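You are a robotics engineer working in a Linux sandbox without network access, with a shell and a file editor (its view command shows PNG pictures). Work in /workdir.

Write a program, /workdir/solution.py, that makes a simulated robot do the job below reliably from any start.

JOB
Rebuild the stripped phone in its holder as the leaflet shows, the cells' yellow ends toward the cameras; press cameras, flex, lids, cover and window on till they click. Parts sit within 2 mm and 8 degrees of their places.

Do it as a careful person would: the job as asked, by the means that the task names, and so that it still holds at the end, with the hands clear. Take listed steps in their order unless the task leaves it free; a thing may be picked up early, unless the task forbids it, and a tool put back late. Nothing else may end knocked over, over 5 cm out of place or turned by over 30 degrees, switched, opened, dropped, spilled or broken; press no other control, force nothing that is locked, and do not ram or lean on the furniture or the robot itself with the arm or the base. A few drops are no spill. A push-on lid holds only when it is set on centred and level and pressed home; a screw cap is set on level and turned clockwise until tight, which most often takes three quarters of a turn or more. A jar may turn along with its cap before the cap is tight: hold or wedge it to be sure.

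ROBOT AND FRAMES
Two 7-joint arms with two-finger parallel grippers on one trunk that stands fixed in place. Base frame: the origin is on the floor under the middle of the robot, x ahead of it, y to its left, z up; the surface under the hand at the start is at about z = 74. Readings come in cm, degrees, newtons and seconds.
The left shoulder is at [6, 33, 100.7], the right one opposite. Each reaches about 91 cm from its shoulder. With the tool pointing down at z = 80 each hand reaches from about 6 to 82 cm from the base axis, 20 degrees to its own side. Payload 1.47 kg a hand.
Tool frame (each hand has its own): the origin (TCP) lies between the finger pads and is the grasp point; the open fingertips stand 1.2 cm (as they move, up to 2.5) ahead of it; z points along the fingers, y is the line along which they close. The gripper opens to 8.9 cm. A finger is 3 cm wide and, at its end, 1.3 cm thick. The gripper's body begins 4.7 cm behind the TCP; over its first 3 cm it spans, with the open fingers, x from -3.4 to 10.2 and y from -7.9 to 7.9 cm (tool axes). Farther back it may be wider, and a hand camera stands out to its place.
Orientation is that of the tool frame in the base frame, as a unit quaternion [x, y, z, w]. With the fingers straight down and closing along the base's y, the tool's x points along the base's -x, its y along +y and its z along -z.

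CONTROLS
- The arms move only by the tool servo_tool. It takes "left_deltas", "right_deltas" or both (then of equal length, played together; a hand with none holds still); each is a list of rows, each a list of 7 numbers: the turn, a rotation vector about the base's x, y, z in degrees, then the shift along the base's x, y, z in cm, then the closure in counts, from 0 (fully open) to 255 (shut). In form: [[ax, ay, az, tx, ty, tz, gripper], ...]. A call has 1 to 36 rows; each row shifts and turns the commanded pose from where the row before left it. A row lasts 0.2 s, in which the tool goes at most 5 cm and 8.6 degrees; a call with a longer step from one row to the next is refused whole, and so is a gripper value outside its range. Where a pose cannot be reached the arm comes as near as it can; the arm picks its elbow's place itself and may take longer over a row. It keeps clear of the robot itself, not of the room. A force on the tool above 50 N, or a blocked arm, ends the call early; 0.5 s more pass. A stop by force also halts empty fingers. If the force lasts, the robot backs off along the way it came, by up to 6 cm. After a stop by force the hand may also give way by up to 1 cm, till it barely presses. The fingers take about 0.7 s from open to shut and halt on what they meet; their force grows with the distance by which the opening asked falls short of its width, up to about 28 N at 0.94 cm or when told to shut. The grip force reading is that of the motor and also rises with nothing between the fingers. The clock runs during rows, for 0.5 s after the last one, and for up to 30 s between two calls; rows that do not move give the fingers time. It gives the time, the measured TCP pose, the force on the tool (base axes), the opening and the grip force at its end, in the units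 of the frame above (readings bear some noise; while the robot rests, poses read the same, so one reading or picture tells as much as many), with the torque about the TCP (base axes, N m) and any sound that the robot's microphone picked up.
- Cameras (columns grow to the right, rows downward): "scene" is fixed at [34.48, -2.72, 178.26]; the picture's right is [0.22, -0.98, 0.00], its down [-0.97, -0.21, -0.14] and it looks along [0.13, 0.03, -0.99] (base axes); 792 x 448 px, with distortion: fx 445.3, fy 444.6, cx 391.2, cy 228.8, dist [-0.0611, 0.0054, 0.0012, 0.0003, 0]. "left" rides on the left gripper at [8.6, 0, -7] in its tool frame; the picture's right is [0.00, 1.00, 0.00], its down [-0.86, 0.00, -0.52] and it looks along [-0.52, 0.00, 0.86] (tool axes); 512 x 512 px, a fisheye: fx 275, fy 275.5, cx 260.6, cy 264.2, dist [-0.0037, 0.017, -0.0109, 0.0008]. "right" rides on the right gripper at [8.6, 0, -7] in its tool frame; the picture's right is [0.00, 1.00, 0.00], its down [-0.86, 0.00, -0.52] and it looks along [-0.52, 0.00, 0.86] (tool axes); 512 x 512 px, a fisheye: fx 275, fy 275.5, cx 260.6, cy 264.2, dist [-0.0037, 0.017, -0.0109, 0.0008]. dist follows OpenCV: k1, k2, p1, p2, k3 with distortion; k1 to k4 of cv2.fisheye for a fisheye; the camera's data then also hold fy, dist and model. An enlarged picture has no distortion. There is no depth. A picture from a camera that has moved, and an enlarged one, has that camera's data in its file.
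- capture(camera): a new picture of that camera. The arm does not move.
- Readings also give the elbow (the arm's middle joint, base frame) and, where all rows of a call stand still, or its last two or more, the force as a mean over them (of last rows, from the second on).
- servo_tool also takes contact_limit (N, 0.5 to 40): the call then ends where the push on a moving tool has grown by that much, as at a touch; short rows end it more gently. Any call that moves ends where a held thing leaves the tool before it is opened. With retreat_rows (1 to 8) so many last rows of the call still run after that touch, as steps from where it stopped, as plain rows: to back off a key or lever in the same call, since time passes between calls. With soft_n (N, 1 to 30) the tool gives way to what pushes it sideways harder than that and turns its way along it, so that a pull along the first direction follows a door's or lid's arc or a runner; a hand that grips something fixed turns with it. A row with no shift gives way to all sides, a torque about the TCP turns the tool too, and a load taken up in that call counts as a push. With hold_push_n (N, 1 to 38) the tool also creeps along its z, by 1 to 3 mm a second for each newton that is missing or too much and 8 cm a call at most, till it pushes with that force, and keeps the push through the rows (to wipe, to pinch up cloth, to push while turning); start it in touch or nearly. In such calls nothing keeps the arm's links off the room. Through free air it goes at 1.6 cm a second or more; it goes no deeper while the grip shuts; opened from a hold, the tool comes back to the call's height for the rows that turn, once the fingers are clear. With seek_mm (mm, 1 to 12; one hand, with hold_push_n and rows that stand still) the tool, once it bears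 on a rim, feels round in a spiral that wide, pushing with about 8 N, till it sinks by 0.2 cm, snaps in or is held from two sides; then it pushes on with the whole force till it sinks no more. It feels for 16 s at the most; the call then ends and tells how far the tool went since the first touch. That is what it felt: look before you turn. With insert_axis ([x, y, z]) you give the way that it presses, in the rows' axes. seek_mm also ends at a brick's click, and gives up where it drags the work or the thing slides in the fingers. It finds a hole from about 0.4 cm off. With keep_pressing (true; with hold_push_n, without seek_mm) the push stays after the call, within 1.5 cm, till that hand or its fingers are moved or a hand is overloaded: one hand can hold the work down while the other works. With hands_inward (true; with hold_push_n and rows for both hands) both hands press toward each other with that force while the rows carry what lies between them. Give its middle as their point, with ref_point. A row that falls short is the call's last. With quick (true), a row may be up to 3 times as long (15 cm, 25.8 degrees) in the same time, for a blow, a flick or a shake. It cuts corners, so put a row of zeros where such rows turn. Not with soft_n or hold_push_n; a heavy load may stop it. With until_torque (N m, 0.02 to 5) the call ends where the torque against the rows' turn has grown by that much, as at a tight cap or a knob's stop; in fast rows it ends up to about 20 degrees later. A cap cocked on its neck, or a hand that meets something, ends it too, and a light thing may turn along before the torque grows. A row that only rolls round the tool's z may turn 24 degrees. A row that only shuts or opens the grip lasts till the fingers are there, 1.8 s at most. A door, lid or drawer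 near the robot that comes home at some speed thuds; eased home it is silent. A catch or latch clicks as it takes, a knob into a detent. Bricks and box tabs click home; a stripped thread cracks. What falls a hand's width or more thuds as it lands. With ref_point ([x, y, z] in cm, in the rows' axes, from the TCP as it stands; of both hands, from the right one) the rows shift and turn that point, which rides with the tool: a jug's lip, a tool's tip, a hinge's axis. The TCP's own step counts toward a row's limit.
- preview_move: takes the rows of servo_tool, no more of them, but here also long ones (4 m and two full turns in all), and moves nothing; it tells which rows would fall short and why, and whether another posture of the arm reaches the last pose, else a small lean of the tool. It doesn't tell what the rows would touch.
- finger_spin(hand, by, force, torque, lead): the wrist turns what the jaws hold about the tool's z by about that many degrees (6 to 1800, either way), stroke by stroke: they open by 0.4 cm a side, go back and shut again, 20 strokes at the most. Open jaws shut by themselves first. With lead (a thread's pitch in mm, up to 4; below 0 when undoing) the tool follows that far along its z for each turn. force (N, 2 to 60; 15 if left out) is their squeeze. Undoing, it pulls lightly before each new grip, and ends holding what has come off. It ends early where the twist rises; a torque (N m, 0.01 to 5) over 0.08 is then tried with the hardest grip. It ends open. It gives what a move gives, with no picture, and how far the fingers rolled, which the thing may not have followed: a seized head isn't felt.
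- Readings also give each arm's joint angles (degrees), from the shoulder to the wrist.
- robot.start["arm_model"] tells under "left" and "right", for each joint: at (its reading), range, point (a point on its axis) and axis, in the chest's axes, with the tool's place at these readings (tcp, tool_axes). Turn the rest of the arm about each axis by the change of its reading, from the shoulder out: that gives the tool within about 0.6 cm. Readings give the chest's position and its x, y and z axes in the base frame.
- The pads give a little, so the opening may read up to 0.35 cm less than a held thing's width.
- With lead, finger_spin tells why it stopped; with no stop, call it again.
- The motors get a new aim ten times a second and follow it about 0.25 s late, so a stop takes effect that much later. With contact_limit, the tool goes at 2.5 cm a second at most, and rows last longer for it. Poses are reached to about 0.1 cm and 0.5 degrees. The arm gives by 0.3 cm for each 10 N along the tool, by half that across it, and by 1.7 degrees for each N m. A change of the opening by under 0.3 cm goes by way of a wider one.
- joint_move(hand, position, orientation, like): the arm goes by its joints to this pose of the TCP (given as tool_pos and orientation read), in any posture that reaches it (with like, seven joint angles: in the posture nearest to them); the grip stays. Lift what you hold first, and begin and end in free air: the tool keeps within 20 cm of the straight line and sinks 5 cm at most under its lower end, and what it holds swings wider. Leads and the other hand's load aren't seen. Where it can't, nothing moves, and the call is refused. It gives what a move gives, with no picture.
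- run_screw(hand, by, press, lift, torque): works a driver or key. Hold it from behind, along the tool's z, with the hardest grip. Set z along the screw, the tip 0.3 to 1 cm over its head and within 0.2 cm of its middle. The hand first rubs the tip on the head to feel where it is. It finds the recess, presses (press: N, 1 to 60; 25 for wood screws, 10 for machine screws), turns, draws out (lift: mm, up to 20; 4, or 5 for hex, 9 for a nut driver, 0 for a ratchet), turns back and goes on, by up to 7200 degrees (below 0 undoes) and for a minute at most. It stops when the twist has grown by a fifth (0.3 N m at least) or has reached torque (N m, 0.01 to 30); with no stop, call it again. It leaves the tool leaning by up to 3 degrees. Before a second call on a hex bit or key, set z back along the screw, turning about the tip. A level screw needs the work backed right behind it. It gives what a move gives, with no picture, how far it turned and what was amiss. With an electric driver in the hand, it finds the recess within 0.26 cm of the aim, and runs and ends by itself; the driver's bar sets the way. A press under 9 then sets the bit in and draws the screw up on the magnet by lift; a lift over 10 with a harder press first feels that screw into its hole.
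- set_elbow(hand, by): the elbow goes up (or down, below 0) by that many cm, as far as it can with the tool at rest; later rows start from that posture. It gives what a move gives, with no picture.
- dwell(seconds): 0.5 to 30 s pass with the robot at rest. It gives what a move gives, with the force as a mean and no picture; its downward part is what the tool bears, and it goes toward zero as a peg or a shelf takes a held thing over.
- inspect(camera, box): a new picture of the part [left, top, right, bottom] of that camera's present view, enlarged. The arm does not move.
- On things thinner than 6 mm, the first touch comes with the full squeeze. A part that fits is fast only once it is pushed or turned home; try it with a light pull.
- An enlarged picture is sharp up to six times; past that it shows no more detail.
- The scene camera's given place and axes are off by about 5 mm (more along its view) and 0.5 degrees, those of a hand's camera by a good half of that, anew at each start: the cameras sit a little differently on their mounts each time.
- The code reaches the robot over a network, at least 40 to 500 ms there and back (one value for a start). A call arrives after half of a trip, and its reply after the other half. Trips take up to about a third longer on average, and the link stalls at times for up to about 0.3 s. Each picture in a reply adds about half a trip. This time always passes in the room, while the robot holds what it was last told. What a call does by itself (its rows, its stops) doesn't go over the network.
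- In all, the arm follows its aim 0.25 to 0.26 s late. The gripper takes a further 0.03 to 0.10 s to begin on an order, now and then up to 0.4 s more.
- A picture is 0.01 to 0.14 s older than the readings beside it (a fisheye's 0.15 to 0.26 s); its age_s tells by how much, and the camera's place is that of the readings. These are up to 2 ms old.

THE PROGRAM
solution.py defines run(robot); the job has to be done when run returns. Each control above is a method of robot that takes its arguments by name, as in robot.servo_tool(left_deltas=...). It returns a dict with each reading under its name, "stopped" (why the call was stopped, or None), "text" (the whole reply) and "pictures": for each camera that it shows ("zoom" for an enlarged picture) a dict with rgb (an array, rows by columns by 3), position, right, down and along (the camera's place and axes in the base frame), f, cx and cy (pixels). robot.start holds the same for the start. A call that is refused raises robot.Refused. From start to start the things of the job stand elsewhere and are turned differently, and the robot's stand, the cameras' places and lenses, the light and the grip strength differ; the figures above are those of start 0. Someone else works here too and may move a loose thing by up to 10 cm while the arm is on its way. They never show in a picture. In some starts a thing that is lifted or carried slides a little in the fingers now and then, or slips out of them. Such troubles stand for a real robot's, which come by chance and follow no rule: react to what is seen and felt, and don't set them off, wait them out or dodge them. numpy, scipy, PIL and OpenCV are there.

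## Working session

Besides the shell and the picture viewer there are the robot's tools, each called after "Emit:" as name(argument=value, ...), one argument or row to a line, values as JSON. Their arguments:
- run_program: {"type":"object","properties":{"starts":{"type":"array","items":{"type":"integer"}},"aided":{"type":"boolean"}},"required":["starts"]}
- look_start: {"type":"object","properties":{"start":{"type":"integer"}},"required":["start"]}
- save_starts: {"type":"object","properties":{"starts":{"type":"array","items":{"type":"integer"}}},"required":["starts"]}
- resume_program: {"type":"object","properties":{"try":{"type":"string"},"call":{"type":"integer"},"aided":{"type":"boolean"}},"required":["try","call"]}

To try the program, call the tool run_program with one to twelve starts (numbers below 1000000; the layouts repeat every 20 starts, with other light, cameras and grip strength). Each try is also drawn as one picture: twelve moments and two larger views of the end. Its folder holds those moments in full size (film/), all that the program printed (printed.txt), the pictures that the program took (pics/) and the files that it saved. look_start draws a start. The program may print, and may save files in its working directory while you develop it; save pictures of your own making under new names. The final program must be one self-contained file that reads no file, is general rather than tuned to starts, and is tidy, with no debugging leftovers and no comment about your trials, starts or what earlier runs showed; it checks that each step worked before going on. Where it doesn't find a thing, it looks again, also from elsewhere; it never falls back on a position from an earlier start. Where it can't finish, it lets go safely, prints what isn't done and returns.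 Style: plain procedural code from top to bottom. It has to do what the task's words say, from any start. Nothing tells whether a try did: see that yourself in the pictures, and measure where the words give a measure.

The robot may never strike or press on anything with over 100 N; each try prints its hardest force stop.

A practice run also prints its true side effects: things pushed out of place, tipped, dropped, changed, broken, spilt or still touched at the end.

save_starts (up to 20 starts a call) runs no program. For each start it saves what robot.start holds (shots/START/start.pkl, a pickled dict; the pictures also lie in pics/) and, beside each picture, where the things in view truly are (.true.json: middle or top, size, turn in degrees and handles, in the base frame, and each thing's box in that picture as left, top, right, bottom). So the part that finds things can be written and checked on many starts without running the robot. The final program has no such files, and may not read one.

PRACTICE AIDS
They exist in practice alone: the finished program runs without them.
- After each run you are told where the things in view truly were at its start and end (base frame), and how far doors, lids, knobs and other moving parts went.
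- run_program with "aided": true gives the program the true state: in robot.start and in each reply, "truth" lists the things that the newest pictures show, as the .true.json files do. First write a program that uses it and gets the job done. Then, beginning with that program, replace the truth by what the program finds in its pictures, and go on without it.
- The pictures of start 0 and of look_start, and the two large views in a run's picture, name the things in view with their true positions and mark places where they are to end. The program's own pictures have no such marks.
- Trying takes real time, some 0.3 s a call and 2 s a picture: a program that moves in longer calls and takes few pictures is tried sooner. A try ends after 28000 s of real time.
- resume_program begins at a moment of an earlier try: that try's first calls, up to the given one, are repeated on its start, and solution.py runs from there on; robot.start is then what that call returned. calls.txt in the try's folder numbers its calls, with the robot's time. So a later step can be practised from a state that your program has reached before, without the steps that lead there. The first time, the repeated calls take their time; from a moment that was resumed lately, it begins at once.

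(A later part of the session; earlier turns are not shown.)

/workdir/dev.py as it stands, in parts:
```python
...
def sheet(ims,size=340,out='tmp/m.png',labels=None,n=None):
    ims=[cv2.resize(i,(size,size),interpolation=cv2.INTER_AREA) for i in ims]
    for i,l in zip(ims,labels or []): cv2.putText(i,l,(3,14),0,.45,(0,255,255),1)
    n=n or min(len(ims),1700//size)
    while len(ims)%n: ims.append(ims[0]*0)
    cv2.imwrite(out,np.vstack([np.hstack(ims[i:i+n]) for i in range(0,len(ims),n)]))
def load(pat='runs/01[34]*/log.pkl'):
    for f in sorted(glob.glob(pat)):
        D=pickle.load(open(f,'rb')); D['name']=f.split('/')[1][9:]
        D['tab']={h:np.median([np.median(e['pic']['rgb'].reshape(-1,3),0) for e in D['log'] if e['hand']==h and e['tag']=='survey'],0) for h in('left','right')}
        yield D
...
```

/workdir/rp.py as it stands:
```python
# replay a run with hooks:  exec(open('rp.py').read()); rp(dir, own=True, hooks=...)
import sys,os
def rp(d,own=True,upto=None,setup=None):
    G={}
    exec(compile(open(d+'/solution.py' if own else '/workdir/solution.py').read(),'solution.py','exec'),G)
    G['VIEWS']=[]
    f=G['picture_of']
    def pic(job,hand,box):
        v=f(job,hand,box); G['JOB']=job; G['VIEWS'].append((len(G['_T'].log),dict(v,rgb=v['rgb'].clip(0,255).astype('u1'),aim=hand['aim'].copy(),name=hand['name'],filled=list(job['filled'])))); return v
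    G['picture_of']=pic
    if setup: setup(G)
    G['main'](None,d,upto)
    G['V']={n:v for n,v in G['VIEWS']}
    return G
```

```bash
cd /workdir; cat runs/020_start8/trace.txt | cut -c1-200
```

```text
#12 calibrate right [ 0.31  0.3  -0.12] [0.02 0.1  0.19] | ['[38.58 -5.11 76.61] y0.0 t0.1', '[38.55 -5.11 76.57] y-0.0 t0.1']
#24 calibrate left [-0.12 -0.47 -0.26] [ 0.14  0.11 -0.31] | ['[38.42 -5.06 76.61] y0.0 t0.1', '[38.47 -5.11 76.68] y0.1 t0.1']
#62 survey earpiece 0.80 [57.   7.5]; cell 0.75 [26.2  3. ]; cover 0.74 [ 41.2 -25. ]; flex 0.70 [ 28.4 -30.8]; loudspeaker 0.69 [61.6 -0.2]; speaker lid 0.68 [ 57.2 -19.7]; wide camera 0.65 [35.3  4.
#66 lying_flat main board 0.47 [43.1 10.8] -> [43.11 10.82 74.02] y139.9 t0.1 0.95
#69 lying_flat cell 0.75 [26.2  3. ] -> [26.21  2.9  73.89] y121.0 t0.5 0.90
#77 take cell left take 90 put 90 off 0.00 w 5.4 room 0.55/0.34 depth 0.45 gap 0.11 lean 0 slant 0 => [ 0.02  0.02 -2.28] y-90.3 t1.5 w 5.39 depth 0.46
#82 sight_held [-0.01 -0.17  0.41] y0.1 t0.6 slid 0.06 0.89
#84 sight_held [ 0.03 -0.04  0.42] y0.1 t0.5 slid 0.06 0.90
  set down:
#86 sight_held [ 0.04 -0.07  0.15] y-0.1 t0.6 slid 0.04 0.78
#93 sight_seated left cell [ 0.    0.04 -0.01] y-0.3 t1.0 0.80
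SETTLED left cell True
#95 lying_flat cell 0.61 [45.5 18.9] -> [45.52 18.91 73.95] y-174.9 t0.8 0.87
#104 take cell left take 90 put 90 off 0.00 w 5.4 room 0.55/0.34 depth 0.45 gap 0.11 lean 0 slant 0 => [ 0.04  0.02 -2.28] y-90.3 t1.3 w 5.40 depth 0.47
#108 sight_held [-0.03 -0.17  0.35] y0.2 t0.1 slid 0.08 0.69
#110 sight_held [0.06 0.05 0.41] y-0.2 t1.1 slid 0.06 0.71
#112 sight_held [ 0.04 -0.08  0.4 ] y0.3 t1.0 slid 0.07 0.73
#114 sight_held [-0.02  0.    0.49] y-0.2 t1.0 slid 0.06 0.69
  set down:
#116 sight_held [ 0.02 -0.03  0.19] y-0.2 t0.3 slid 0.08 0.68
#123 sight_seated right cell [-0.02 -0.    0.03] y0.0 t0.8 0.82
SETTLED right cell True
#125 lying_flat front camera 0.50 [26.3 25.3] -> [26.32 25.28 73.96] y8.3 t0.0 0.94
#133 take front camera left take 180 put 0 off 0.00 w 0.9 room 0.50/0.29 depth 0.45 gap 0.16 lean 0 slant 0 => [ 0.08  0.01 -2.51] y-179.9 t0.1 w 0.87 depth 0.47
#138 sight_held [ 0.03 -0.08  0.45] y-179.8 t0.2 slid 0.01 0.83
#140 sight_held [ 0.03 -0.09  0.46] y-179.9 t0.2 slid 0.01 0.85
#142 sight_held [-0.08 -0.    0.46] y179.8 t0.1 slid 0.01 0.85
#144 sight_held [-0.08 -0.    0.45] y179.8 t0.1 slid 0.01 0.85
#146 sight_held [0.05 0.01 0.4 ] y179.8 t0.1 slid 0.01 0.85
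  set down:
#148 sight_held [0.06 0.   0.2 ] y179.9 t0.1 slid 0.01 0.84
#155 sight_seated front camera [0.02 0.01 0.17] y-0.3 t0.8 0.86
   #159 servo_tool heard: snap | stopped in row 18: TOUCH
#160 press front camera 0.0 10 clicks 1
#164 sight_seated front camera [0.   0.   0.05] y-0.5 t0.5 0.85
SETTLED front camera True
#168 lying_flat earpiece 0.80 [57.   7.5] -> [57.04  7.48 74.05] y68.9 t0.1 0.99
#176 take earpiece right take 270 put 270 off -0.22 w 0.8 room 0.50/0.29 depth 0.45 gap 0.16 lean 0 slant 0 => [ 0.34  0.   -2.52] y90.2 t0.4 w 0.78 depth 0.46
   #179 joint_move stopped: the held thing left the tool; the commanded pose is now the measured one
#182 glance [31.91 -7.1  94.02] y180.0 t0.0
#185 lying_flat earpiece 0.79 [47.6  1.7] -> [47.49  1.71 74.07] y41.2 t0.0 0.97
#193 take earpiece right take 90 put 270 off -0.22 w 0.8 room 0.50/0.29 depth 0.45 gap 0.16 lean 0 slant 0 => [ 0.29  0.   -2.52] y-89.9 t0.3 w 0.80 depth 0.46
#197 sight_held [-0.   -0.12  0.35] y179.9 t0.3 slid 0.02 0.83
#199 sight_held [-0.   -0.12  0.36] y179.9 t0.2 slid 0.01 0.82
#201 sight_held [-0.06 -0.05  0.35] y179.9 t0.2 slid 0.01 0.83
#203 sight_held [0.03 0.04 0.51] y-179.5 t0.3 slid 0.01 0.83
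  set down:
#205 sight_held [0.01 0.12 0.11] y-179.6 t0.3 slid 0.01 0.82
#212 sight_seated earpiece [0.03 0.25 0.15] y-0.1 t8.1 0.93
#217 press earpiece 0.0 10 clicks 1
#221 sight_seated earpiece [-0.01  0.25  0.15] y0.5 t8.5 0.94
#226 press earpiece 0.0 25 clicks 1
#230 sight_seated earpiece [-0.01  0.25  0.15] y0.4 t8.8 0.94
#235 press earpiece 0.3 20 clicks 1
#239 sight_seated earpiece [0.02 0.24 0.12] y0.3 t8.0 0.94
#244 press earpiece -0.3 20 clicks 1
#248 sight_seated earpiece [-0.    0.24  0.15] y0.2 t8.7 0.94
SETTLED earpiece False
#250 lying_flat usb board 0.61 [28.2 17.7] -> [28.37 17.58 74.04] y-170.9 t0.1 0.97
#259 take usb board right take 180 put 180 off 0.00 w 1.0 room 0.35/0.29 depth 0.35 gap 0.06 lean 0 slant 0 => [-0.51  0.03 -2.68] y-179.1 t0.7 w 1.01 depth 0.31
#264 sight_held [ 0.03 -0.1   0.51] y-0.7 t0.4 slid 0.03 0.74
#266 sight_held [0.06 0.04 0.51] y-0.1 t0.4 slid 0.03 0.75
#268 sight_held [0.05 0.04 0.41] y-0.1 t0.5 slid 0.03 0.72
  set down:
#270 sight_held [0.02 0.03 0.09] y-0.0 t0.6 slid 0.04 0.75
#277 sight_seated usb board [-0.02  0.02 -0.02] y-0.1 t3.2 0.93
SETTLED usb board True
#279 lying_flat main board 1.95 [43.1 10.8] -> [43.19 10.79 74.02] y140.0 t0.1 0.93
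#287 take main board right take 180 put 180 off 0.25 w 1.9 room 0.40/0.33 depth 0.40 gap 0.06 lean 0 slant 0 => [-0.04 -0.3  -2.7 ] y-180.0 t0.1 w 1.88 depth 0.34
#291 sight_held [ 0.01 -0.06  0.44] y-0.0 t0.9 slid 0.02 0.75
#293 sight_held [ 0.01 -0.06  0.44] y-0.0 t0.8 slid 0.03 0.73
#295 sight_held [ 0.02 -0.06  0.45] y-0.0 t0.8 slid 0.02 0.75
  set down:
#297 sight_held [0.05 0.07 0.1 ] y-0.1 t0.8 slid 0.02 0.74
#304 sight_seated main board [0.01 0.04 0.01] y-0.4 t0.6 0.94
SETTLED main board True
#306 lying_flat zoom camera 0.63 [40.2  3.9] -> [40.31  3.9  73.98] y83.4 t0.0 0.98
#315 take zoom camera right take 180 put 180 off 0.00 w 1.2 room 0.70/0.49 depth 0.45 gap 0.00 lean 0 slant 0 => [ 0.09  0.01 -2.75] y178.8 t0.3 w 1.20 depth 0.44
#319 sight_held [ 0.09 -0.06  0.26] y-0.1 t0.6 slid 0.10 0.67
#321 sight_held [0.04 0.15 0.42] y0.1 t0.7 slid 0.10 0.60
#323 sight_held [-0.   -0.04  0.4 ] y0.1 t0.6 slid 0.10 0.70
   #324 servo_tool heard: snap | stopped in row 7: TOUCH
  set down:
#325 sight_held [ 0.02 -0.    0.09] y-0.1 t0.5 slid 0.10 0.79
#332 sight_seated zoom camera [0.01 0.   0.06] y1.3 t0.2 0.97
SETTLED zoom camera True
#334 lying_flat wide camera 0.65 [35.3  4.8] -> [35.25  4.74 74.07] y73.4 t0.0 0.93
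#343 take wide camera right take 180 put 0 off 0.00 w 1.5 room 0.70/0.16 depth 0.45 gap 0.29 lean 0 slant 0 => [ 0.08  0.   -2.79] y179.8 t0.4 w 1.50 depth 0.41
#347 sight_held [ 0.02 -0.17  0.46] y-179.9 t0.7 slid 0.02 0.84
#349 sight_held [ 0.03 -0.01  0.47] y-179.8 t0.7 slid 0.02 0.82
  set down:
#351 sight_held [0.01 0.   0.41] y-179.9 t0.7 slid 0.02 0.84
#357 sight_seated wide camera [-0.02  0.02  0.12] y0.1 t0.4 0.92
   #361 servo_tool heard: snap | stopped in row 18: TOUCH
#362 press wide camera 0.0 10 clicks 3
#366 sight_seated wide camera [-0.01 -0.01  0.03] y-0.2 t1.2 0.81
SETTLED wide camera True
#369 lying_flat motor 0.63 [ 28.1 -14. ] -> [ 27.99 -13.89  74.02] y-1.4 t0.1 0.98
#377 take motor right take 225 put 180 off 0.25 w 1.1 room 0.50/0.00 depth 0.45 gap 0.45 lean 0 slant 0 => [-0.2   0.01 -2.5 ] y135.0 t0.4 w 1.07 depth 0.48
#382 sight_held [-0.03 -0.1   0.68] y-45.0 t0.5 slid 0.01 0.80
#384 sight_held [-0.03 -0.1   0.68] y-45.0 t0.5 slid 0.01 0.79
#386 sight_held [ 0.11 -0.01  0.7 ] y-45.0 t0.5 slid 0.01 0.78
#388 sight_held [-0.03  0.02  0.7 ] y-45.0 t0.5 slid 0.01 0.79
  set down:
#390 sight_held [0.   0.05 0.54] y-45.0 t0.4 slid 0.01 0.79
#396 sight_seated motor [ 0.   -0.01  0.06] y-0.0 t1.3 0.96
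SETTLED motor True
#399 lying_flat loudspeaker 0.69 [61.6 -0.2] -> [61.51 -0.33 74.05] y176.7 t0.2 0.93
#407 take loudspeaker right take 180 put 180 off 0.38 w 1.4 room 0.50/0.00 depth 0.45 gap 0.45 lean 0 slant 0 => [-0.31  0.   -2.55] y-179.7 t0.3 w 1.42 depth 0.45
#413 sight_held [ 0.03 -0.08  0.63] y0.3 t0.7 slid 0.04 0.78
#415 sight_held [-0.03  0.    0.62] y-0.2 t0.6 slid 0.03 0.77
  set down:
#417 sight_held [-0.02  0.02  0.45] y-0.2 t0.5 slid 0.04 0.78
#424 sight_seated loudspeaker [-0.03  0.02  0.03] y-0.1 t0.8 0.84
SETTLED loudspeaker True
#426 lying_flat flex 0.70 [ 28.4 -30.8] -> [ 28.5  -30.77  74.08] y32.8 t0.3 0.97
#434 take flex right take 180 put 180 off 0.00 w 1.0 room 0.55/0.15 depth 0.45 gap 0.30 lean 0 slant 0 => [-0.02 -0.   -2.55] y-179.9 t0.1 w 1.01 depth 0.49
#439 sight_held [ 0.08 -0.13  0.65] y0.1 t0.2 slid 0.01 0.81
#441 sight_held [ 0.03 -0.04  0.66] y0.1 t0.2 slid 0.01 0.82
  set down:
#443 sight_held [-0.07  0.02  0.37] y0.1 t0.2 slid 0.01 0.81
#449 sight_seated flex [ 0.04 -0.05  0.13] y-0.3 t4.1 0.90
   #453 servo_tool heard: snap | stopped in row 17: TOUCH
#454 press flex 0.0 10 clicks 4
#458 sight_seated flex [-0.   -0.01 -0.05] y-0.3 t2.5 0.89
SETTLED flex True
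#460 lying_flat speaker lid 0.68 [ 57.2 -19.7] -> [ 57.17 -19.76  74.07] y9.6 t0.0 0.96
#468 take speaker lid right take 270 put 270 off 0.43 w 2.2 room 0.40/0.05 depth 0.40 gap 0.35 lean 0 slant 0 => [-0.42  0.   -2.48] y90.2 t0.1 w 2.22 depth 0.41
#472 sight_held [-0.04 -0.12  0.53] y0.3 t1.3 slid 0.02 0.85
#474 sight_held [ 0.04 -0.08  0.5 ] y-0.3 t1.3 slid 0.02 0.92
#476 sight_held [0.   0.04 0.55] y-0.3 t1.2 slid 0.02 0.91
  set down:
#478 sight_held [-0.03  0.06  0.39] y-0.3 t1.2 slid 0.02 0.90
#485 sight_seated speaker lid [-0.04  0.05  0.21] y-0.7 t0.7 0.95
   #490 servo_tool heard: snap | stopped in row 17: TOUCH
#491 press speaker lid 0.0 10 clicks 5
#496 sight_seated speaker lid [-0.03  0.01  0.09] y-1.1 t0.6 0.94
SETTLED speaker lid True
#500 lying_flat copper lid 0.64 [25.8 -4.2] -> [25.76 -4.06 74.32] y77.4 t0.2 0.96
#503 lying_anyhow copper lid 2 views -> [25.68 -4.18 74.03] y77.3 t0.7 0.82
#513 take copper lid right take 180 put 180 off 0.00 w 2.2 room 0.45/-0.10 depth 0.45 gap 0.55 lean 0 slant 0 => [ 0.17  0.   -2.53] y180.0 t1.2 w 2.28 depth 0.42
#518 sight_held [ 0.14 -0.16  0.78] y0.3 t0.4 slid 0.10 0.80
#520 sight_held [-0.02  0.01  0.73] y-0.2 t0.8 slid 0.07 0.79
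  set down:
#522 sight_held [-0.1  -0.05  0.55] y-0.0 t1.2 slid 0.07 0.81
#528 sight_seated copper lid [-0.16 -0.03  0.45] y0.6 t7.6 0.84
   #532 servo_tool heard: snap | stopped in row 18: TOUCH
#533 press copper lid 0.0 10 clicks 6
#537 sight_seated copper lid [-0.04  0.    0.05] y-1.8 t1.8 0.84
SETTLED copper lid True
#540 lying_flat cover 0.74 [ 41.2 -25. ] -> [ 41.17 -25.    73.96] y40.5 t0.3 0.88
#549 take cover right take 180 put 180 off 0.00 w 5.9 room 0.95/2.50 depth 0.60 gap 0.00 lean 0 slant 0 => [ 0.05  0.   -2.34] y179.9 t0.3 w 5.99 depth 0.71
#554 sight_held [ 0.03 -0.19  1.03] y0.2 t0.3 slid 0.02 0.76
#556 sight_held [-0.01  0.07  1.03] y-0.4 t0.3 slid 0.02 0.77
#558 sight_held [-0.    0.05  0.94] y0.2 t0.2 slid 0.02 0.74
   #559 servo_tool heard: snap | stopped in row 12: TOUCH
  set down:
#560 sight_held [-0.   -0.    0.02] y0.1 t0.1 slid 0.02 0.74
#567 sight_seated cover [-0.    0.02  0.01] y0.2 t0.7 0.74
SETTLED cover True
#569 lying_flat window 0.64 [34.4 16.2] -> [34.43 16.01 74.  ] y79.1 t0.1 0.94
#577 take window right take 180 put 0 off 0.00 w 2.1 room 0.40/0.40 depth 0.40 gap 0.00 lean 0 slant 0 => [ 0.09  0.   -2.51] y-180.0 t0.3 w 2.09 depth 0.38
#581 sight_held [-0.04 -0.08  0.18] y-179.9 t0.1 slid 0.01 0.55
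#583 sight_held [ 0.04 -0.04  0.17] y-180.0 t0.1 slid 0.01 0.59
  set down:
#585 sight_held [-0.   -0.05  0.03] y-180.0 t0.2 slid 0.01 0.61
#591 sight_seated window [ 0.01 -0.02  0.03] y0.2 t0.7 0.88
   #595 servo_tool heard: snap | stopped in row 20: TOUCH
#596 press window 0.0 10 clicks 8
#600 sight_seated window [ 0.02  0.02 -0.07] y-0.0 t1.4 0.89
SETTLED window True
cpu 26 calls 602 t 1071
```

```bash
cd /workdir; for s in 5 14 0; do echo == $s; grep -E "SETTLED|heard|press|leant|hardest|REFUSED|cpu" runs/020_start$s/trace.txt | cut -c1-140 | grep -v "SETTLED.*True"; done
```

```text
== 5
   #145 servo_tool heard: snap | stopped in row 18: TOUCH
#146 press front camera 0.0 10 clicks 1
   #273 servo_tool heard: snap | stopped in row 9: TOUCH
   #312 servo_tool heard: snap | stopped in row 18: TOUCH
#313 press wide camera 0.0 10 clicks 3
   #395 servo_tool heard: snap | stopped in row 17: TOUCH
#396 press flex 0.0 10 clicks 4
   #430 servo_tool heard: snap | stopped in row 17: TOUCH
#431 press speaker lid 0.0 10 clicks 5
#440 press speaker lid 0.0 25 clicks 5
   #479 servo_tool heard: snap | stopped in row 18: TOUCH
#480 press copper lid 0.0 10 clicks 6
   #504 servo_tool heard: snap | stopped in row 14: TOUCH
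   #532 servo_tool heard: snap | stopped in row 8: TOUCH
cpu 24 calls 541 t 788
== 14
   #158 servo_tool heard: snap | stopped in row 19: TOUCH
#159 press front camera 0.0 10 clicks 1
   #284 servo_tool heard: snap | stopped in row 10: TOUCH
   #296 servo_tool heard: snap | stopped in row 17: TOUCH
#297 press zoom camera 0.0 10 clicks 3
   #329 servo_tool heard: snap | stopped in row 18: TOUCH
#330 press wide camera 0.0 10 clicks 4
   #417 servo_tool heard: snap | stopped in row 18: TOUCH
#418 press flex 0.0 10 clicks 5
   #453 servo_tool heard: snap | stopped in row 17: TOUCH
#454 press speaker lid 0.0 10 clicks 6
#463 press speaker lid 0.0 25 clicks 6
   #494 servo_tool heard: snap | stopped in row 18: TOUCH
#495 press copper lid 0.0 10 clicks 7
   #523 servo_tool heard: snap | stopped in row 14: TOUCH
   #568 servo_tool heard: snap | stopped in row 19: TOUCH
#569 press window 0.0 10 clicks 9
cpu 26 calls 575 t 845
== 0
   #172 servo_tool heard: snap | stopped in row 19: TOUCH
#173 press front camera 0.0 10 clicks 1
   #291 servo_tool heard: snap | stopped in row 18: TOUCH
#292 press zoom camera 0.0 10 clicks 2
   #325 servo_tool heard: snap | stopped in row 19: TOUCH
#326 press wide camera 0.0 10 clicks 3
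#363 press motor 0.0 10 clicks 3
   #427 servo_tool heard: snap | stopped in row 19: TOUCH
#428 press flex 0.0 10 clicks 4
   #462 servo_tool heard: snap | stopped in row 18: TOUCH
#463 press speaker lid 0.0 10 clicks 5
   #497 servo_tool heard: snap | stopped in row 19: TOUCH
#498 press copper lid 0.0 10 clicks 6
   #538 servo_tool heard: snap | stopped in row 19: TOUCH
#539 press cover 0.0 10 clicks 7
   #658 servo_tool heard: snap | stopped in row 20: TOUCH
#659 press window 0.0 10 clicks 8
cpu 31 calls 665 t 1024
```

```bash
cd /workdir; cat t24.py; ls runs/020_start8 runs/020_start8/pics | head -30; grep -n "zoom camera" -A12 runs/020_start14/trace.txt | sed -n 14,50p | cut -c1-170; grep -E "sight_seated" runs/020_start{5,14,0}/trace.txt | cut -d: -f2- | sort -k3,4 -s | cut -c1-100
```

```text
exec(open('rp.py').read()); exec(open('dev.py').read())
REC=[]
def setup(G):
    f=G['track']
    def tr(views,name,pose,doubt,reaches=FINE,solids=()):
        r=f(views,name,pose,doubt,reaches,solids)
        m=MODELS[name]; sh=fit(views,m['edges'],m['blocks'],r[0],np.full(6,.001),(.03,))[1]
        REC.append((len(G['_T'].log),name,views[0],r[0],r[1],sh,doubt)); return r
    G['track']=tr
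G=rp('runs/019_start8',setup=setup)
sel=[r for r in REC if r[6][0]<.25]
for n,name,v,p,s,sh,d in sel: print(n,name,'%.2f edge %.2f'%(s,sh),end=' | ')
want=(85,134,153,188,239,270,295,346)
ims=[draw(v,[(MODELS[name]['edges'],SHAPES[name],p,(0,0,255))]) for n,name,v,p,s,sh,d in sel if n in want]
sheet(ims,420,labels=[str(n) for n in want])
L=G['_T'].log
for a,b in ((305,314),(320,327)):
    for n in range(a,b+1):
        e=L[n-1]; r=e['r']
        if e['name']=='servo_tool': print(n,np.array(e['kw']['right_deltas'])[:,3:6].sum(0),r['right_tool_pos'],r['right_width'],r['right_wrist_force'],bool(r['stopped']))
runs/020_start8:
calls.txt
film
film.png
pics
printed.txt
solution.py
tape.pkl
trace.txt

runs/020_start8/pics:
000_left.json
000_left.png
000_right.json
000_right.png
000_scene.json
000_scene.png
004_zoom.json
004_zoom.png
008_zoom.json
008_zoom.png
009_zoom.json
009_zoom.png
014_zoom.json
014_zoom.png
015_zoom.json
015_zoom.png
020_zoom.json
020_zoom.png
024_zoom.json
--
66:#268 lying_flat zoom camera 0.64 [43.  31.3] -> [43.03 31.28 74.02] y7.4 t0.0 0.98
67:#277 take zoom camera left take 180 put 180 off 0.00 w 1.2 room 0.70/0.49 depth 0.45 gap 0.00 lean 0 slant 0 => [ 0.13  0.01 -2.76] y-179.8 t0.7 w 1.19 depth 0.44
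68-#281 sight_held [-0.    0.09  0.44] y0.2 t0.8 slid 0.01 0.77
69-#283 sight_held [-0.01  0.02  0.43] y0.2 t0.8 slid 0.01 0.77
70-   #284 servo_tool heard: snap | stopped in row 10: TOUCH
71-  set down:
72-#285 sight_held [-0.1   0.   -0.07] y-0.2 t0.8 slid 0.01 0.75
73:#292 sight_seated zoom camera [ 0.01 -0.02  0.15] y-0.7 t0.1 0.98
74-   #296 servo_tool heard: snap | stopped in row 17: TOUCH
75:#297 press zoom camera 0.0 10 clicks 3
76:#301 sight_seated zoom camera [0.01 0.01 0.03] y-0.7 t0.2 0.98
77:SETTLED zoom camera True
78-#303 lying_flat wide camera 0.69 [ 41.6 -15.6] -> [ 41.61 -15.43  74.06] y21.1 t0.0 0.91
79-#312 take wide camera left take 90 put 0 off 0.00 w 1.5 room 0.70/0.16 depth 0.45 gap 0.29 lean 0 slant 0 => [ 0.12  0.01 -2.76] y-89.9 t0.4 w 1.51 depth 0.44
80-#316 sight_held [-0.03  0.03  0.5 ] y-89.7 t0.8 slid 0.00 0.89
81-  set down:
82-#318 sight_held [0.02 0.02 0.25] y-89.9 t0.6 slid 0.01 0.87
83-#325 sight_seated wide camera [ 0.03 -0.    0.14] y0.0 t0.1 0.94
84-   #329 servo_tool heard: snap | stopped in row 18: TOUCH
85-#330 press wide camera 0.0 10 clicks 4
86-#334 sight_seated wide camera [-0.01 -0.01  0.03] y0.3 t0.2 0.87
87-SETTLED wide camera True
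88-#337 lying_flat motor 0.64 [53.4 11.8] -> [53.29 11.85 74.02] y-1.7 t0.0 0.99
89-#345 take motor left take 135 put 165 off 0.25 w 1.1 room 0.50/0.00 depth 0.45 gap 0.45 lean 0 slant 0 => [-0.24  0.02 -2.52] y-135.0 t0.7 w 1.11 depth 0.47
#475 sight_seated copper lid [-0.02  0.02  0.16] y-0.2 t1.6 0.85
#484 sight_seated copper lid [-0.02  0.03  0.05] y-0.9 t1.8 0.84
#490 sight_seated copper lid [ 0.02 -0.01  0.16] y-0.1 t1.0 0.93
#499 sight_seated copper lid [ 0.02 -0.02  0.05] y-0.2 t1.1 0.94
#493 sight_seated copper lid [0.01 0.03 0.16] y-0.0 t1.7 0.84
#502 sight_seated copper lid [0.01 0.02 0.05] y-0.3 t1.6 0.83
#534 sight_seated cover [ 0.07 -0.01  0.06] y-0.4 t0.7 0.69
#543 sight_seated cover [-0.    0.02  0.  ] y-0.3 t0.5 0.73
#531 sight_seated cover [-0.03  0.03 -0.05] y-0.6 t0.5 0.63
#512 sight_seated cover [0.01 0.02 0.  ] y0.2 t0.7 0.75
#196 sight_seated earpiece [ 0.01 -0.02  0.02] y-0.4 t2.0 0.97
#205 sight_seated earpiece [ 0.04 -0.01  0.03] y-0.0 t1.4 0.98
#206 sight_seated earpiece [-0.02 -0.    0.03] y1.0 t0.9 0.95
#391 sight_seated flex [ 0.03 -0.05  0.12] y0.2 t5.0 0.90
#413 sight_seated flex [-0.   -0.02  0.04] y-0.2 t5.3 0.90
#423 sight_seated flex [-0.01 -0.07  0.09] y-0.1 t4.9 0.91
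#400 sight_seated flex [-0.02 -0.02  0.02] y0.2 t2.3 0.89
#432 sight_seated flex [-0.02 -0.01 -0.03] y-0.1 t1.3 0.94
#422 sight_seated flex [-0.03 -0.02 -0.02] y-0.2 t2.0 0.95
#141 sight_seated front camera [ 0.02 -0.03  0.16] y0.0 t0.9 0.95
#150 sight_seated front camera [-0.    0.    0.05] y-0.1 t0.3 0.98
#154 sight_seated front camera [-0.03  0.02  0.17] y0.1 t0.3 0.82
#163 sight_seated front camera [-0.   -0.    0.05] y0.1 t0.4 0.97
#168 sight_seated front camera [ 0.04 -0.    0.16] y0.3 t0.5 0.98
#177 sight_seated front camera [ 0.   -0.    0.05] y0.2 t0.5 0.98
#82 sight_seated left cell [ 0.01  0.01 -0.01] y-0.2 t1.0 0.80
#100 sight_seated left cell [-0.01  0.03 -0.01] y-0.2 t0.3 0.80
#114 sight_seated left cell [-0.04 -0.01  0.03] y0.3 t1.5 0.85
#384 sight_seated loudspeaker [ 0.01 -0.01  0.05] y1.0 t1.1 0.85
#363 sight_seated loudspeaker [-0.    0.03  0.04] y1.0 t1.4 0.83
#392 sight_seated loudspeaker [-0.03  0.03  0.04] y0.2 t0.7 0.82
#255 sight_seated main board [-0.01  0.   -0.01] y-0.3 t0.1 0.95
#262 sight_seated main board [ 0.03 -0.   -0.02] y0.0 t0.6 0.94
#260 sight_seated main board [ 0.01  0.02 -0.  ] y-0.2 t0.6 0.95
#367 sight_seated motor [ 0.02 -0.01  0.06] y-0.0 t1.1 0.96
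#339 sight_seated motor [-0.    0.01  0.05] y-0.0 t1.0 0.96
#360 sight_seated motor [-0.01  0.02  0.06] y0.2 t1.2 0.96
#358 sight_seated motor [-0.27  0.    0.17] y0.0 t13.3 0.96
#114 sight_seated right cell [-0.02 -0.01  0.05] y-0.0 t1.3 0.86
#126 sight_seated right cell [-0.02 -0.02  0.06] y0.9 t1.7 0.81
#142 sight_seated right cell [-0.02 -0.    0.01] y0.1 t0.5 0.88
#426 sight_seated speaker lid [0.02 0.01 0.22] y0.0 t0.7 0.94
#435 sight_seated speaker lid [0.01 0.04 0.11] y0.1 t0.9 0.94
#444 sight_seated speaker lid [-0.03 -0.02  0.1 ] y-0.2 t0.2 0.93
#449 sight_seated speaker lid [-0.   -0.05  0.19] y0.2 t0.4 0.93
#458 sight_seated speaker lid [ 0.02 -0.03  0.11] y0.1 t0.1 0.85
#467 sight_seated speaker lid [ 0.   -0.03  0.09] y-0.0 t0.5 0.91
#458 sight_seated speaker lid [0.03 0.02 0.21] y-0.3 t0.5 0.95
#467 sight_seated speaker lid [-0.    0.02  0.1 ] y-0.3 t0.8 0.95
#226 sight_seated usb board [ 0.04 -0.02 -0.  ] y0.7 t1.3 0.94
#235 sight_seated usb board [ 0.    0.01 -0.01] y0.4 t2.5 0.94
#235 sight_seated usb board [-0. -0. -0.] y-0.8 t0.4 0.95
#308 sight_seated wide camera [ 0.04 -0.01  0.13] y0.2 t0.3 0.92
#317 sight_seated wide camera [ 0.   -0.    0.01] y0.2 t0.1 0.91
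#325 sight_seated wide camera [ 0.03 -0.    0.14] y0.0 t0.1 0.94
#334 sight_seated wide camera [-0.01 -0.01  0.03] y0.3 t0.2 0.87
#321 sight_seated wide camera [-0.03  0.02  0.14] y0.1 t0.2 0.89
#330 sight_seated wide camera [-0.    0.    0.04] y-0.0 t0.4 0.85
#539 sight_seated window [ 0.02  0.01 -0.08] y-0.1 t0.8 0.86
#573 sight_seated window [ 0.04 -0.02 -0.08] y0.2 t0.4 0.92
#654 sight_seated window [ 0.01 -0.05  0.05] y-0.1 t0.7 0.86
#663 sight_seated window [ 0.03 -0.02 -0.09] y-0.2 t0.6 0.88
#564 sight_seated window [0.04 0.   0.02] y0.3 t0.3 0.92
#281 sight_seated zoom camera [0.01 0.   0.04] y0.3 t0.3 0.93
#292 sight_seated zoom camera [ 0.01 -0.02  0.15] y-0.7 t0.1 0.98
#301 sight_seated zoom camera [0.01 0.01 0.03] y-0.7 t0.2 0.98
#287 sight_seated zoom camera [-0.03 -0.01  0.18] y1.0 t0.5 0.97
#296 sight_seated zoom camera [0.   0.01 0.06] y1.0 t0.3 0.97
```

```bash
cd /workdir; export OMP_NUM_THREADS=1; cat > calls.py <<'E'
import pickle,sys,numpy as np
np.set_printoptions(precision=2,suppress=True,linewidth=200)
L=pickle.load(open(sys.argv[1]+'/tape.pkl','rb'))['log']
for n in range(int(sys.argv[2]),int(sys.argv[3])+1):
    e=L[n-1]; r=e['r']; kw=e['kw']
    if 'refused' in r: print(n,e['name'],'refused'); continue
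    if e['name']=='servo_tool':
        h='left' if 'left_deltas' in kw else 'right'; d=np.array(kw[h+'_deltas'])
        print(n,h[0],'servo',len(d),d[:,3:6].sum(0),'ask %.2f'%(8.89*(1-d[-1,6]/255)),'t %.1f'%r['t'],np.array(r[h+'_tool_pos']),'w',r[h+'_width'],'F',r[h+'_wrist_force'],r[h+'_finger_force'],'STOP' if r['stopped'] else '',r.get('heard') or '')
    elif e['name']=='joint_move':
        h=kw['hand']; print(n,h[0],'joint',np.array(kw['position']),'t %.1f'%r['t'],np.array(r[h+'_tool_pos']),'w',r[h+'_width'],str(r['stopped'])[:30] if r['stopped'] else '',r.get('heard') or '')
    else: print(n,e['name'])
E
python3 calls.py runs/020_start8 174 209; python3 calls.py runs/020_start14 282 289
```

```text
174 r servo 8 [0. 0. 0.] ask 0.35 t 314.9 [56.75  7.76 76.47] w 0.78 F [0.4, -1.3, 0.6] 11.6  
175 r servo 5 [0.  0.  1.2] ask 0.35 t 316.9 [56.78  7.76 77.78] w 0.78 F [-0.2, 0.8, 0.8] 12.3  
176 inspect
177 r servo 2 [0.   0.   3.73] ask 0.35 t 319.2 [56.66  7.68 81.3 ] w 0.78 F [-0.8, 0.7, -1.0] 11.9  
178 r joint [48.51  7.65 81.62] t 320.9 [48.35  7.68 81.61] w 0.78  
179 r joint [44.1  -4.94 81.62] t 323.7 [44.08 -5.   81.61] w 0.34 stopped (right hand): the held 
180 r joint [34.29 -4.72 94.02] t 326.8 [34.35 -4.71 94.03] w 0.34  
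181 r joint [31.91 -7.1  94.02] t 328.1 [32.   -7.12 94.03] w 0.34  
182 inspect
183 r joint [47.74  1.56 81.62] t 331.7 [47.84  1.57 81.56] w 0.34  
184 r servo 2 [0. 0. 0.] ask 8.89 t 333.7 [47.83  1.55 81.61] w 8.89 F [-0.6, -0.4, -0.2] 0.1  
185 inspect
186 r servo 1 [-0.11 -0.01  0.  ] ask 1.30 t 336.6 [47.53  1.61 81.62] w 1.27 F [-0.7, 1.0, 0.9] 0.1  
187 r servo 10 [ 0.    0.   -4.12] ask 1.30 t 339.6 [47.59  1.6  77.47] w 1.27 F [-0.3, -0.5, 0.2] 0.1  
188 inspect
189 r servo 1 [-0.05  0.    0.  ] ask 1.30 t 341.4 [47.59  1.6  77.49] w 1.27 F [-0.5, 0.7, -0.1] 0.0  
190 r servo 14 [ 0.    0.   -1.27] ask 1.30 t 344.8 [47.55  1.73 76.5 ] w 1.33 F [-0.3, -0.5, 0.0] 0.3 STOP 
191 r servo 8 [0. 0. 0.] ask 0.35 t 347.5 [47.57  1.75 76.48] w 0.8 F [0.7, -0.6, 1.9] 13.6  
192 r servo 5 [0.  0.  1.2] ask 0.35 t 349.5 [47.41  1.54 77.62] w 0.8 F [0.2, 0.9, -0.1] 14.5  
193 inspect
194 r servo 2 [0.   0.   3.92] ask 0.35 t 351.6 [47.58  1.45 81.54] w 0.8 F [1.0, 0.9, 0.9] 14.1  
195 r joint [44.11 -5.   81.62] t 355.5 [44.18 -5.02 81.66] w 0.8  
196 r servo 6 [ 0.    0.   -2.05] ask 0.35 t 357.7 [44.15 -4.86 79.58] w 0.8 F [-0.4, -0.8, -0.4] 14.3  
197 inspect
198 r servo 2 [0.   0.1  0.04] ask 0.35 t 359.7 [44.15 -4.86 79.6 ] w 0.8 F [-0.3, 0.4, -0.5] 14.5  
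199 inspect
200 r servo 2 [0.01 0.12 0.04] ask 0.35 t 362.0 [44.01 -4.98 79.48] w 0.8 F [0.5, 0.3, -0.6] 14.9  
201 inspect
202 r servo 2 [0.04 0.03 0.04] ask 0.35 t 364.3 [44.1  -4.79 79.58] w 0.8 F [-0.2, 0.0, 0.5] 14.2  
203 inspect
204 r servo 11 [ 0.    0.   -0.73] ask 0.35 t 367.8 [44.1  -4.87 79.43] w 0.8 F [-0.5, -0.4, 0.5] 14.0 STOP 
205 inspect
206 r servo 3 [0. 0. 0.] ask 1.20 t 370.3 [44.1  -4.87 79.44] w 1.26 F [-0.1, 0.1, 0.0] 0.1  
207 r servo 2 [0. 0. 1.] ask 1.20 t 371.7 [44.21 -4.71 80.42] w 1.26 F [0.1, 0.5, -0.5] 0.0  
208 r servo 1 [0.   0.   1.19] ask 1.20 t 372.9 [44.2  -4.66 81.65] w 1.26 F [-0.5, 0.0, -0.1] 0.0  
209 r servo 1 [0. 0. 0.] ask 8.89 t 374.6 [44.19 -4.65 81.63] w 8.89 F [0.6, -0.1, -0.3] 0.0  
282 l servo 2 [ 0.   -0.09 -0.01] ask 0.75 t 436.6 [42.16  1.89 79.77] w 1.19 F [-0.1, 0.4, -0.1] 10.7  
283 inspect
284 l servo 11 [ 0.    0.   -0.73] ask 0.75 t 439.6 [42.06  1.78 79.26] w 1.19 F [-1.5, 0.6, -0.6] 11.5 STOP snap
285 inspect
286 l servo 3 [0. 0. 0.] ask 1.59 t 441.3 [42.07  1.89 79.35] w 1.58 F [0.5, 0.0, 0.4] 0.1  
287 l servo 2 [0. 0. 1.] ask 1.59 t 442.4 [42.11  1.87 80.35] w 1.58 F [-0.5, 0.5, 0.1] 0.1  
288 l servo 1 [0.   0.   1.37] ask 1.59 t 443.2 [42.13  1.79 81.73] w 1.58 F [-0.7, 0.1, -0.3] 0.1  
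289 l servo 1 [0. 0. 0.] ask 8.89 t 444.5 [42.15  1.77 81.76] w 8.89 F [0.6, 0.5, 1.1] 0.0  
```

```bash
cd /workdir; export OMP_NUM_THREADS=1; cat > t25.py <<'E'
exec(open('rp.py').read()); exec(open('dev.py').read())
G=rp('runs/020_start8',upto=215)
V=G['V']; ns=[n for n in V if 202<=n<=213]
sheet([V[n]['rgb'][::-1,::-1,::-1].copy() for n in ns],420,labels=[str(n) for n in ns])
E
python3 t25.py
```

```text
(no output)
```

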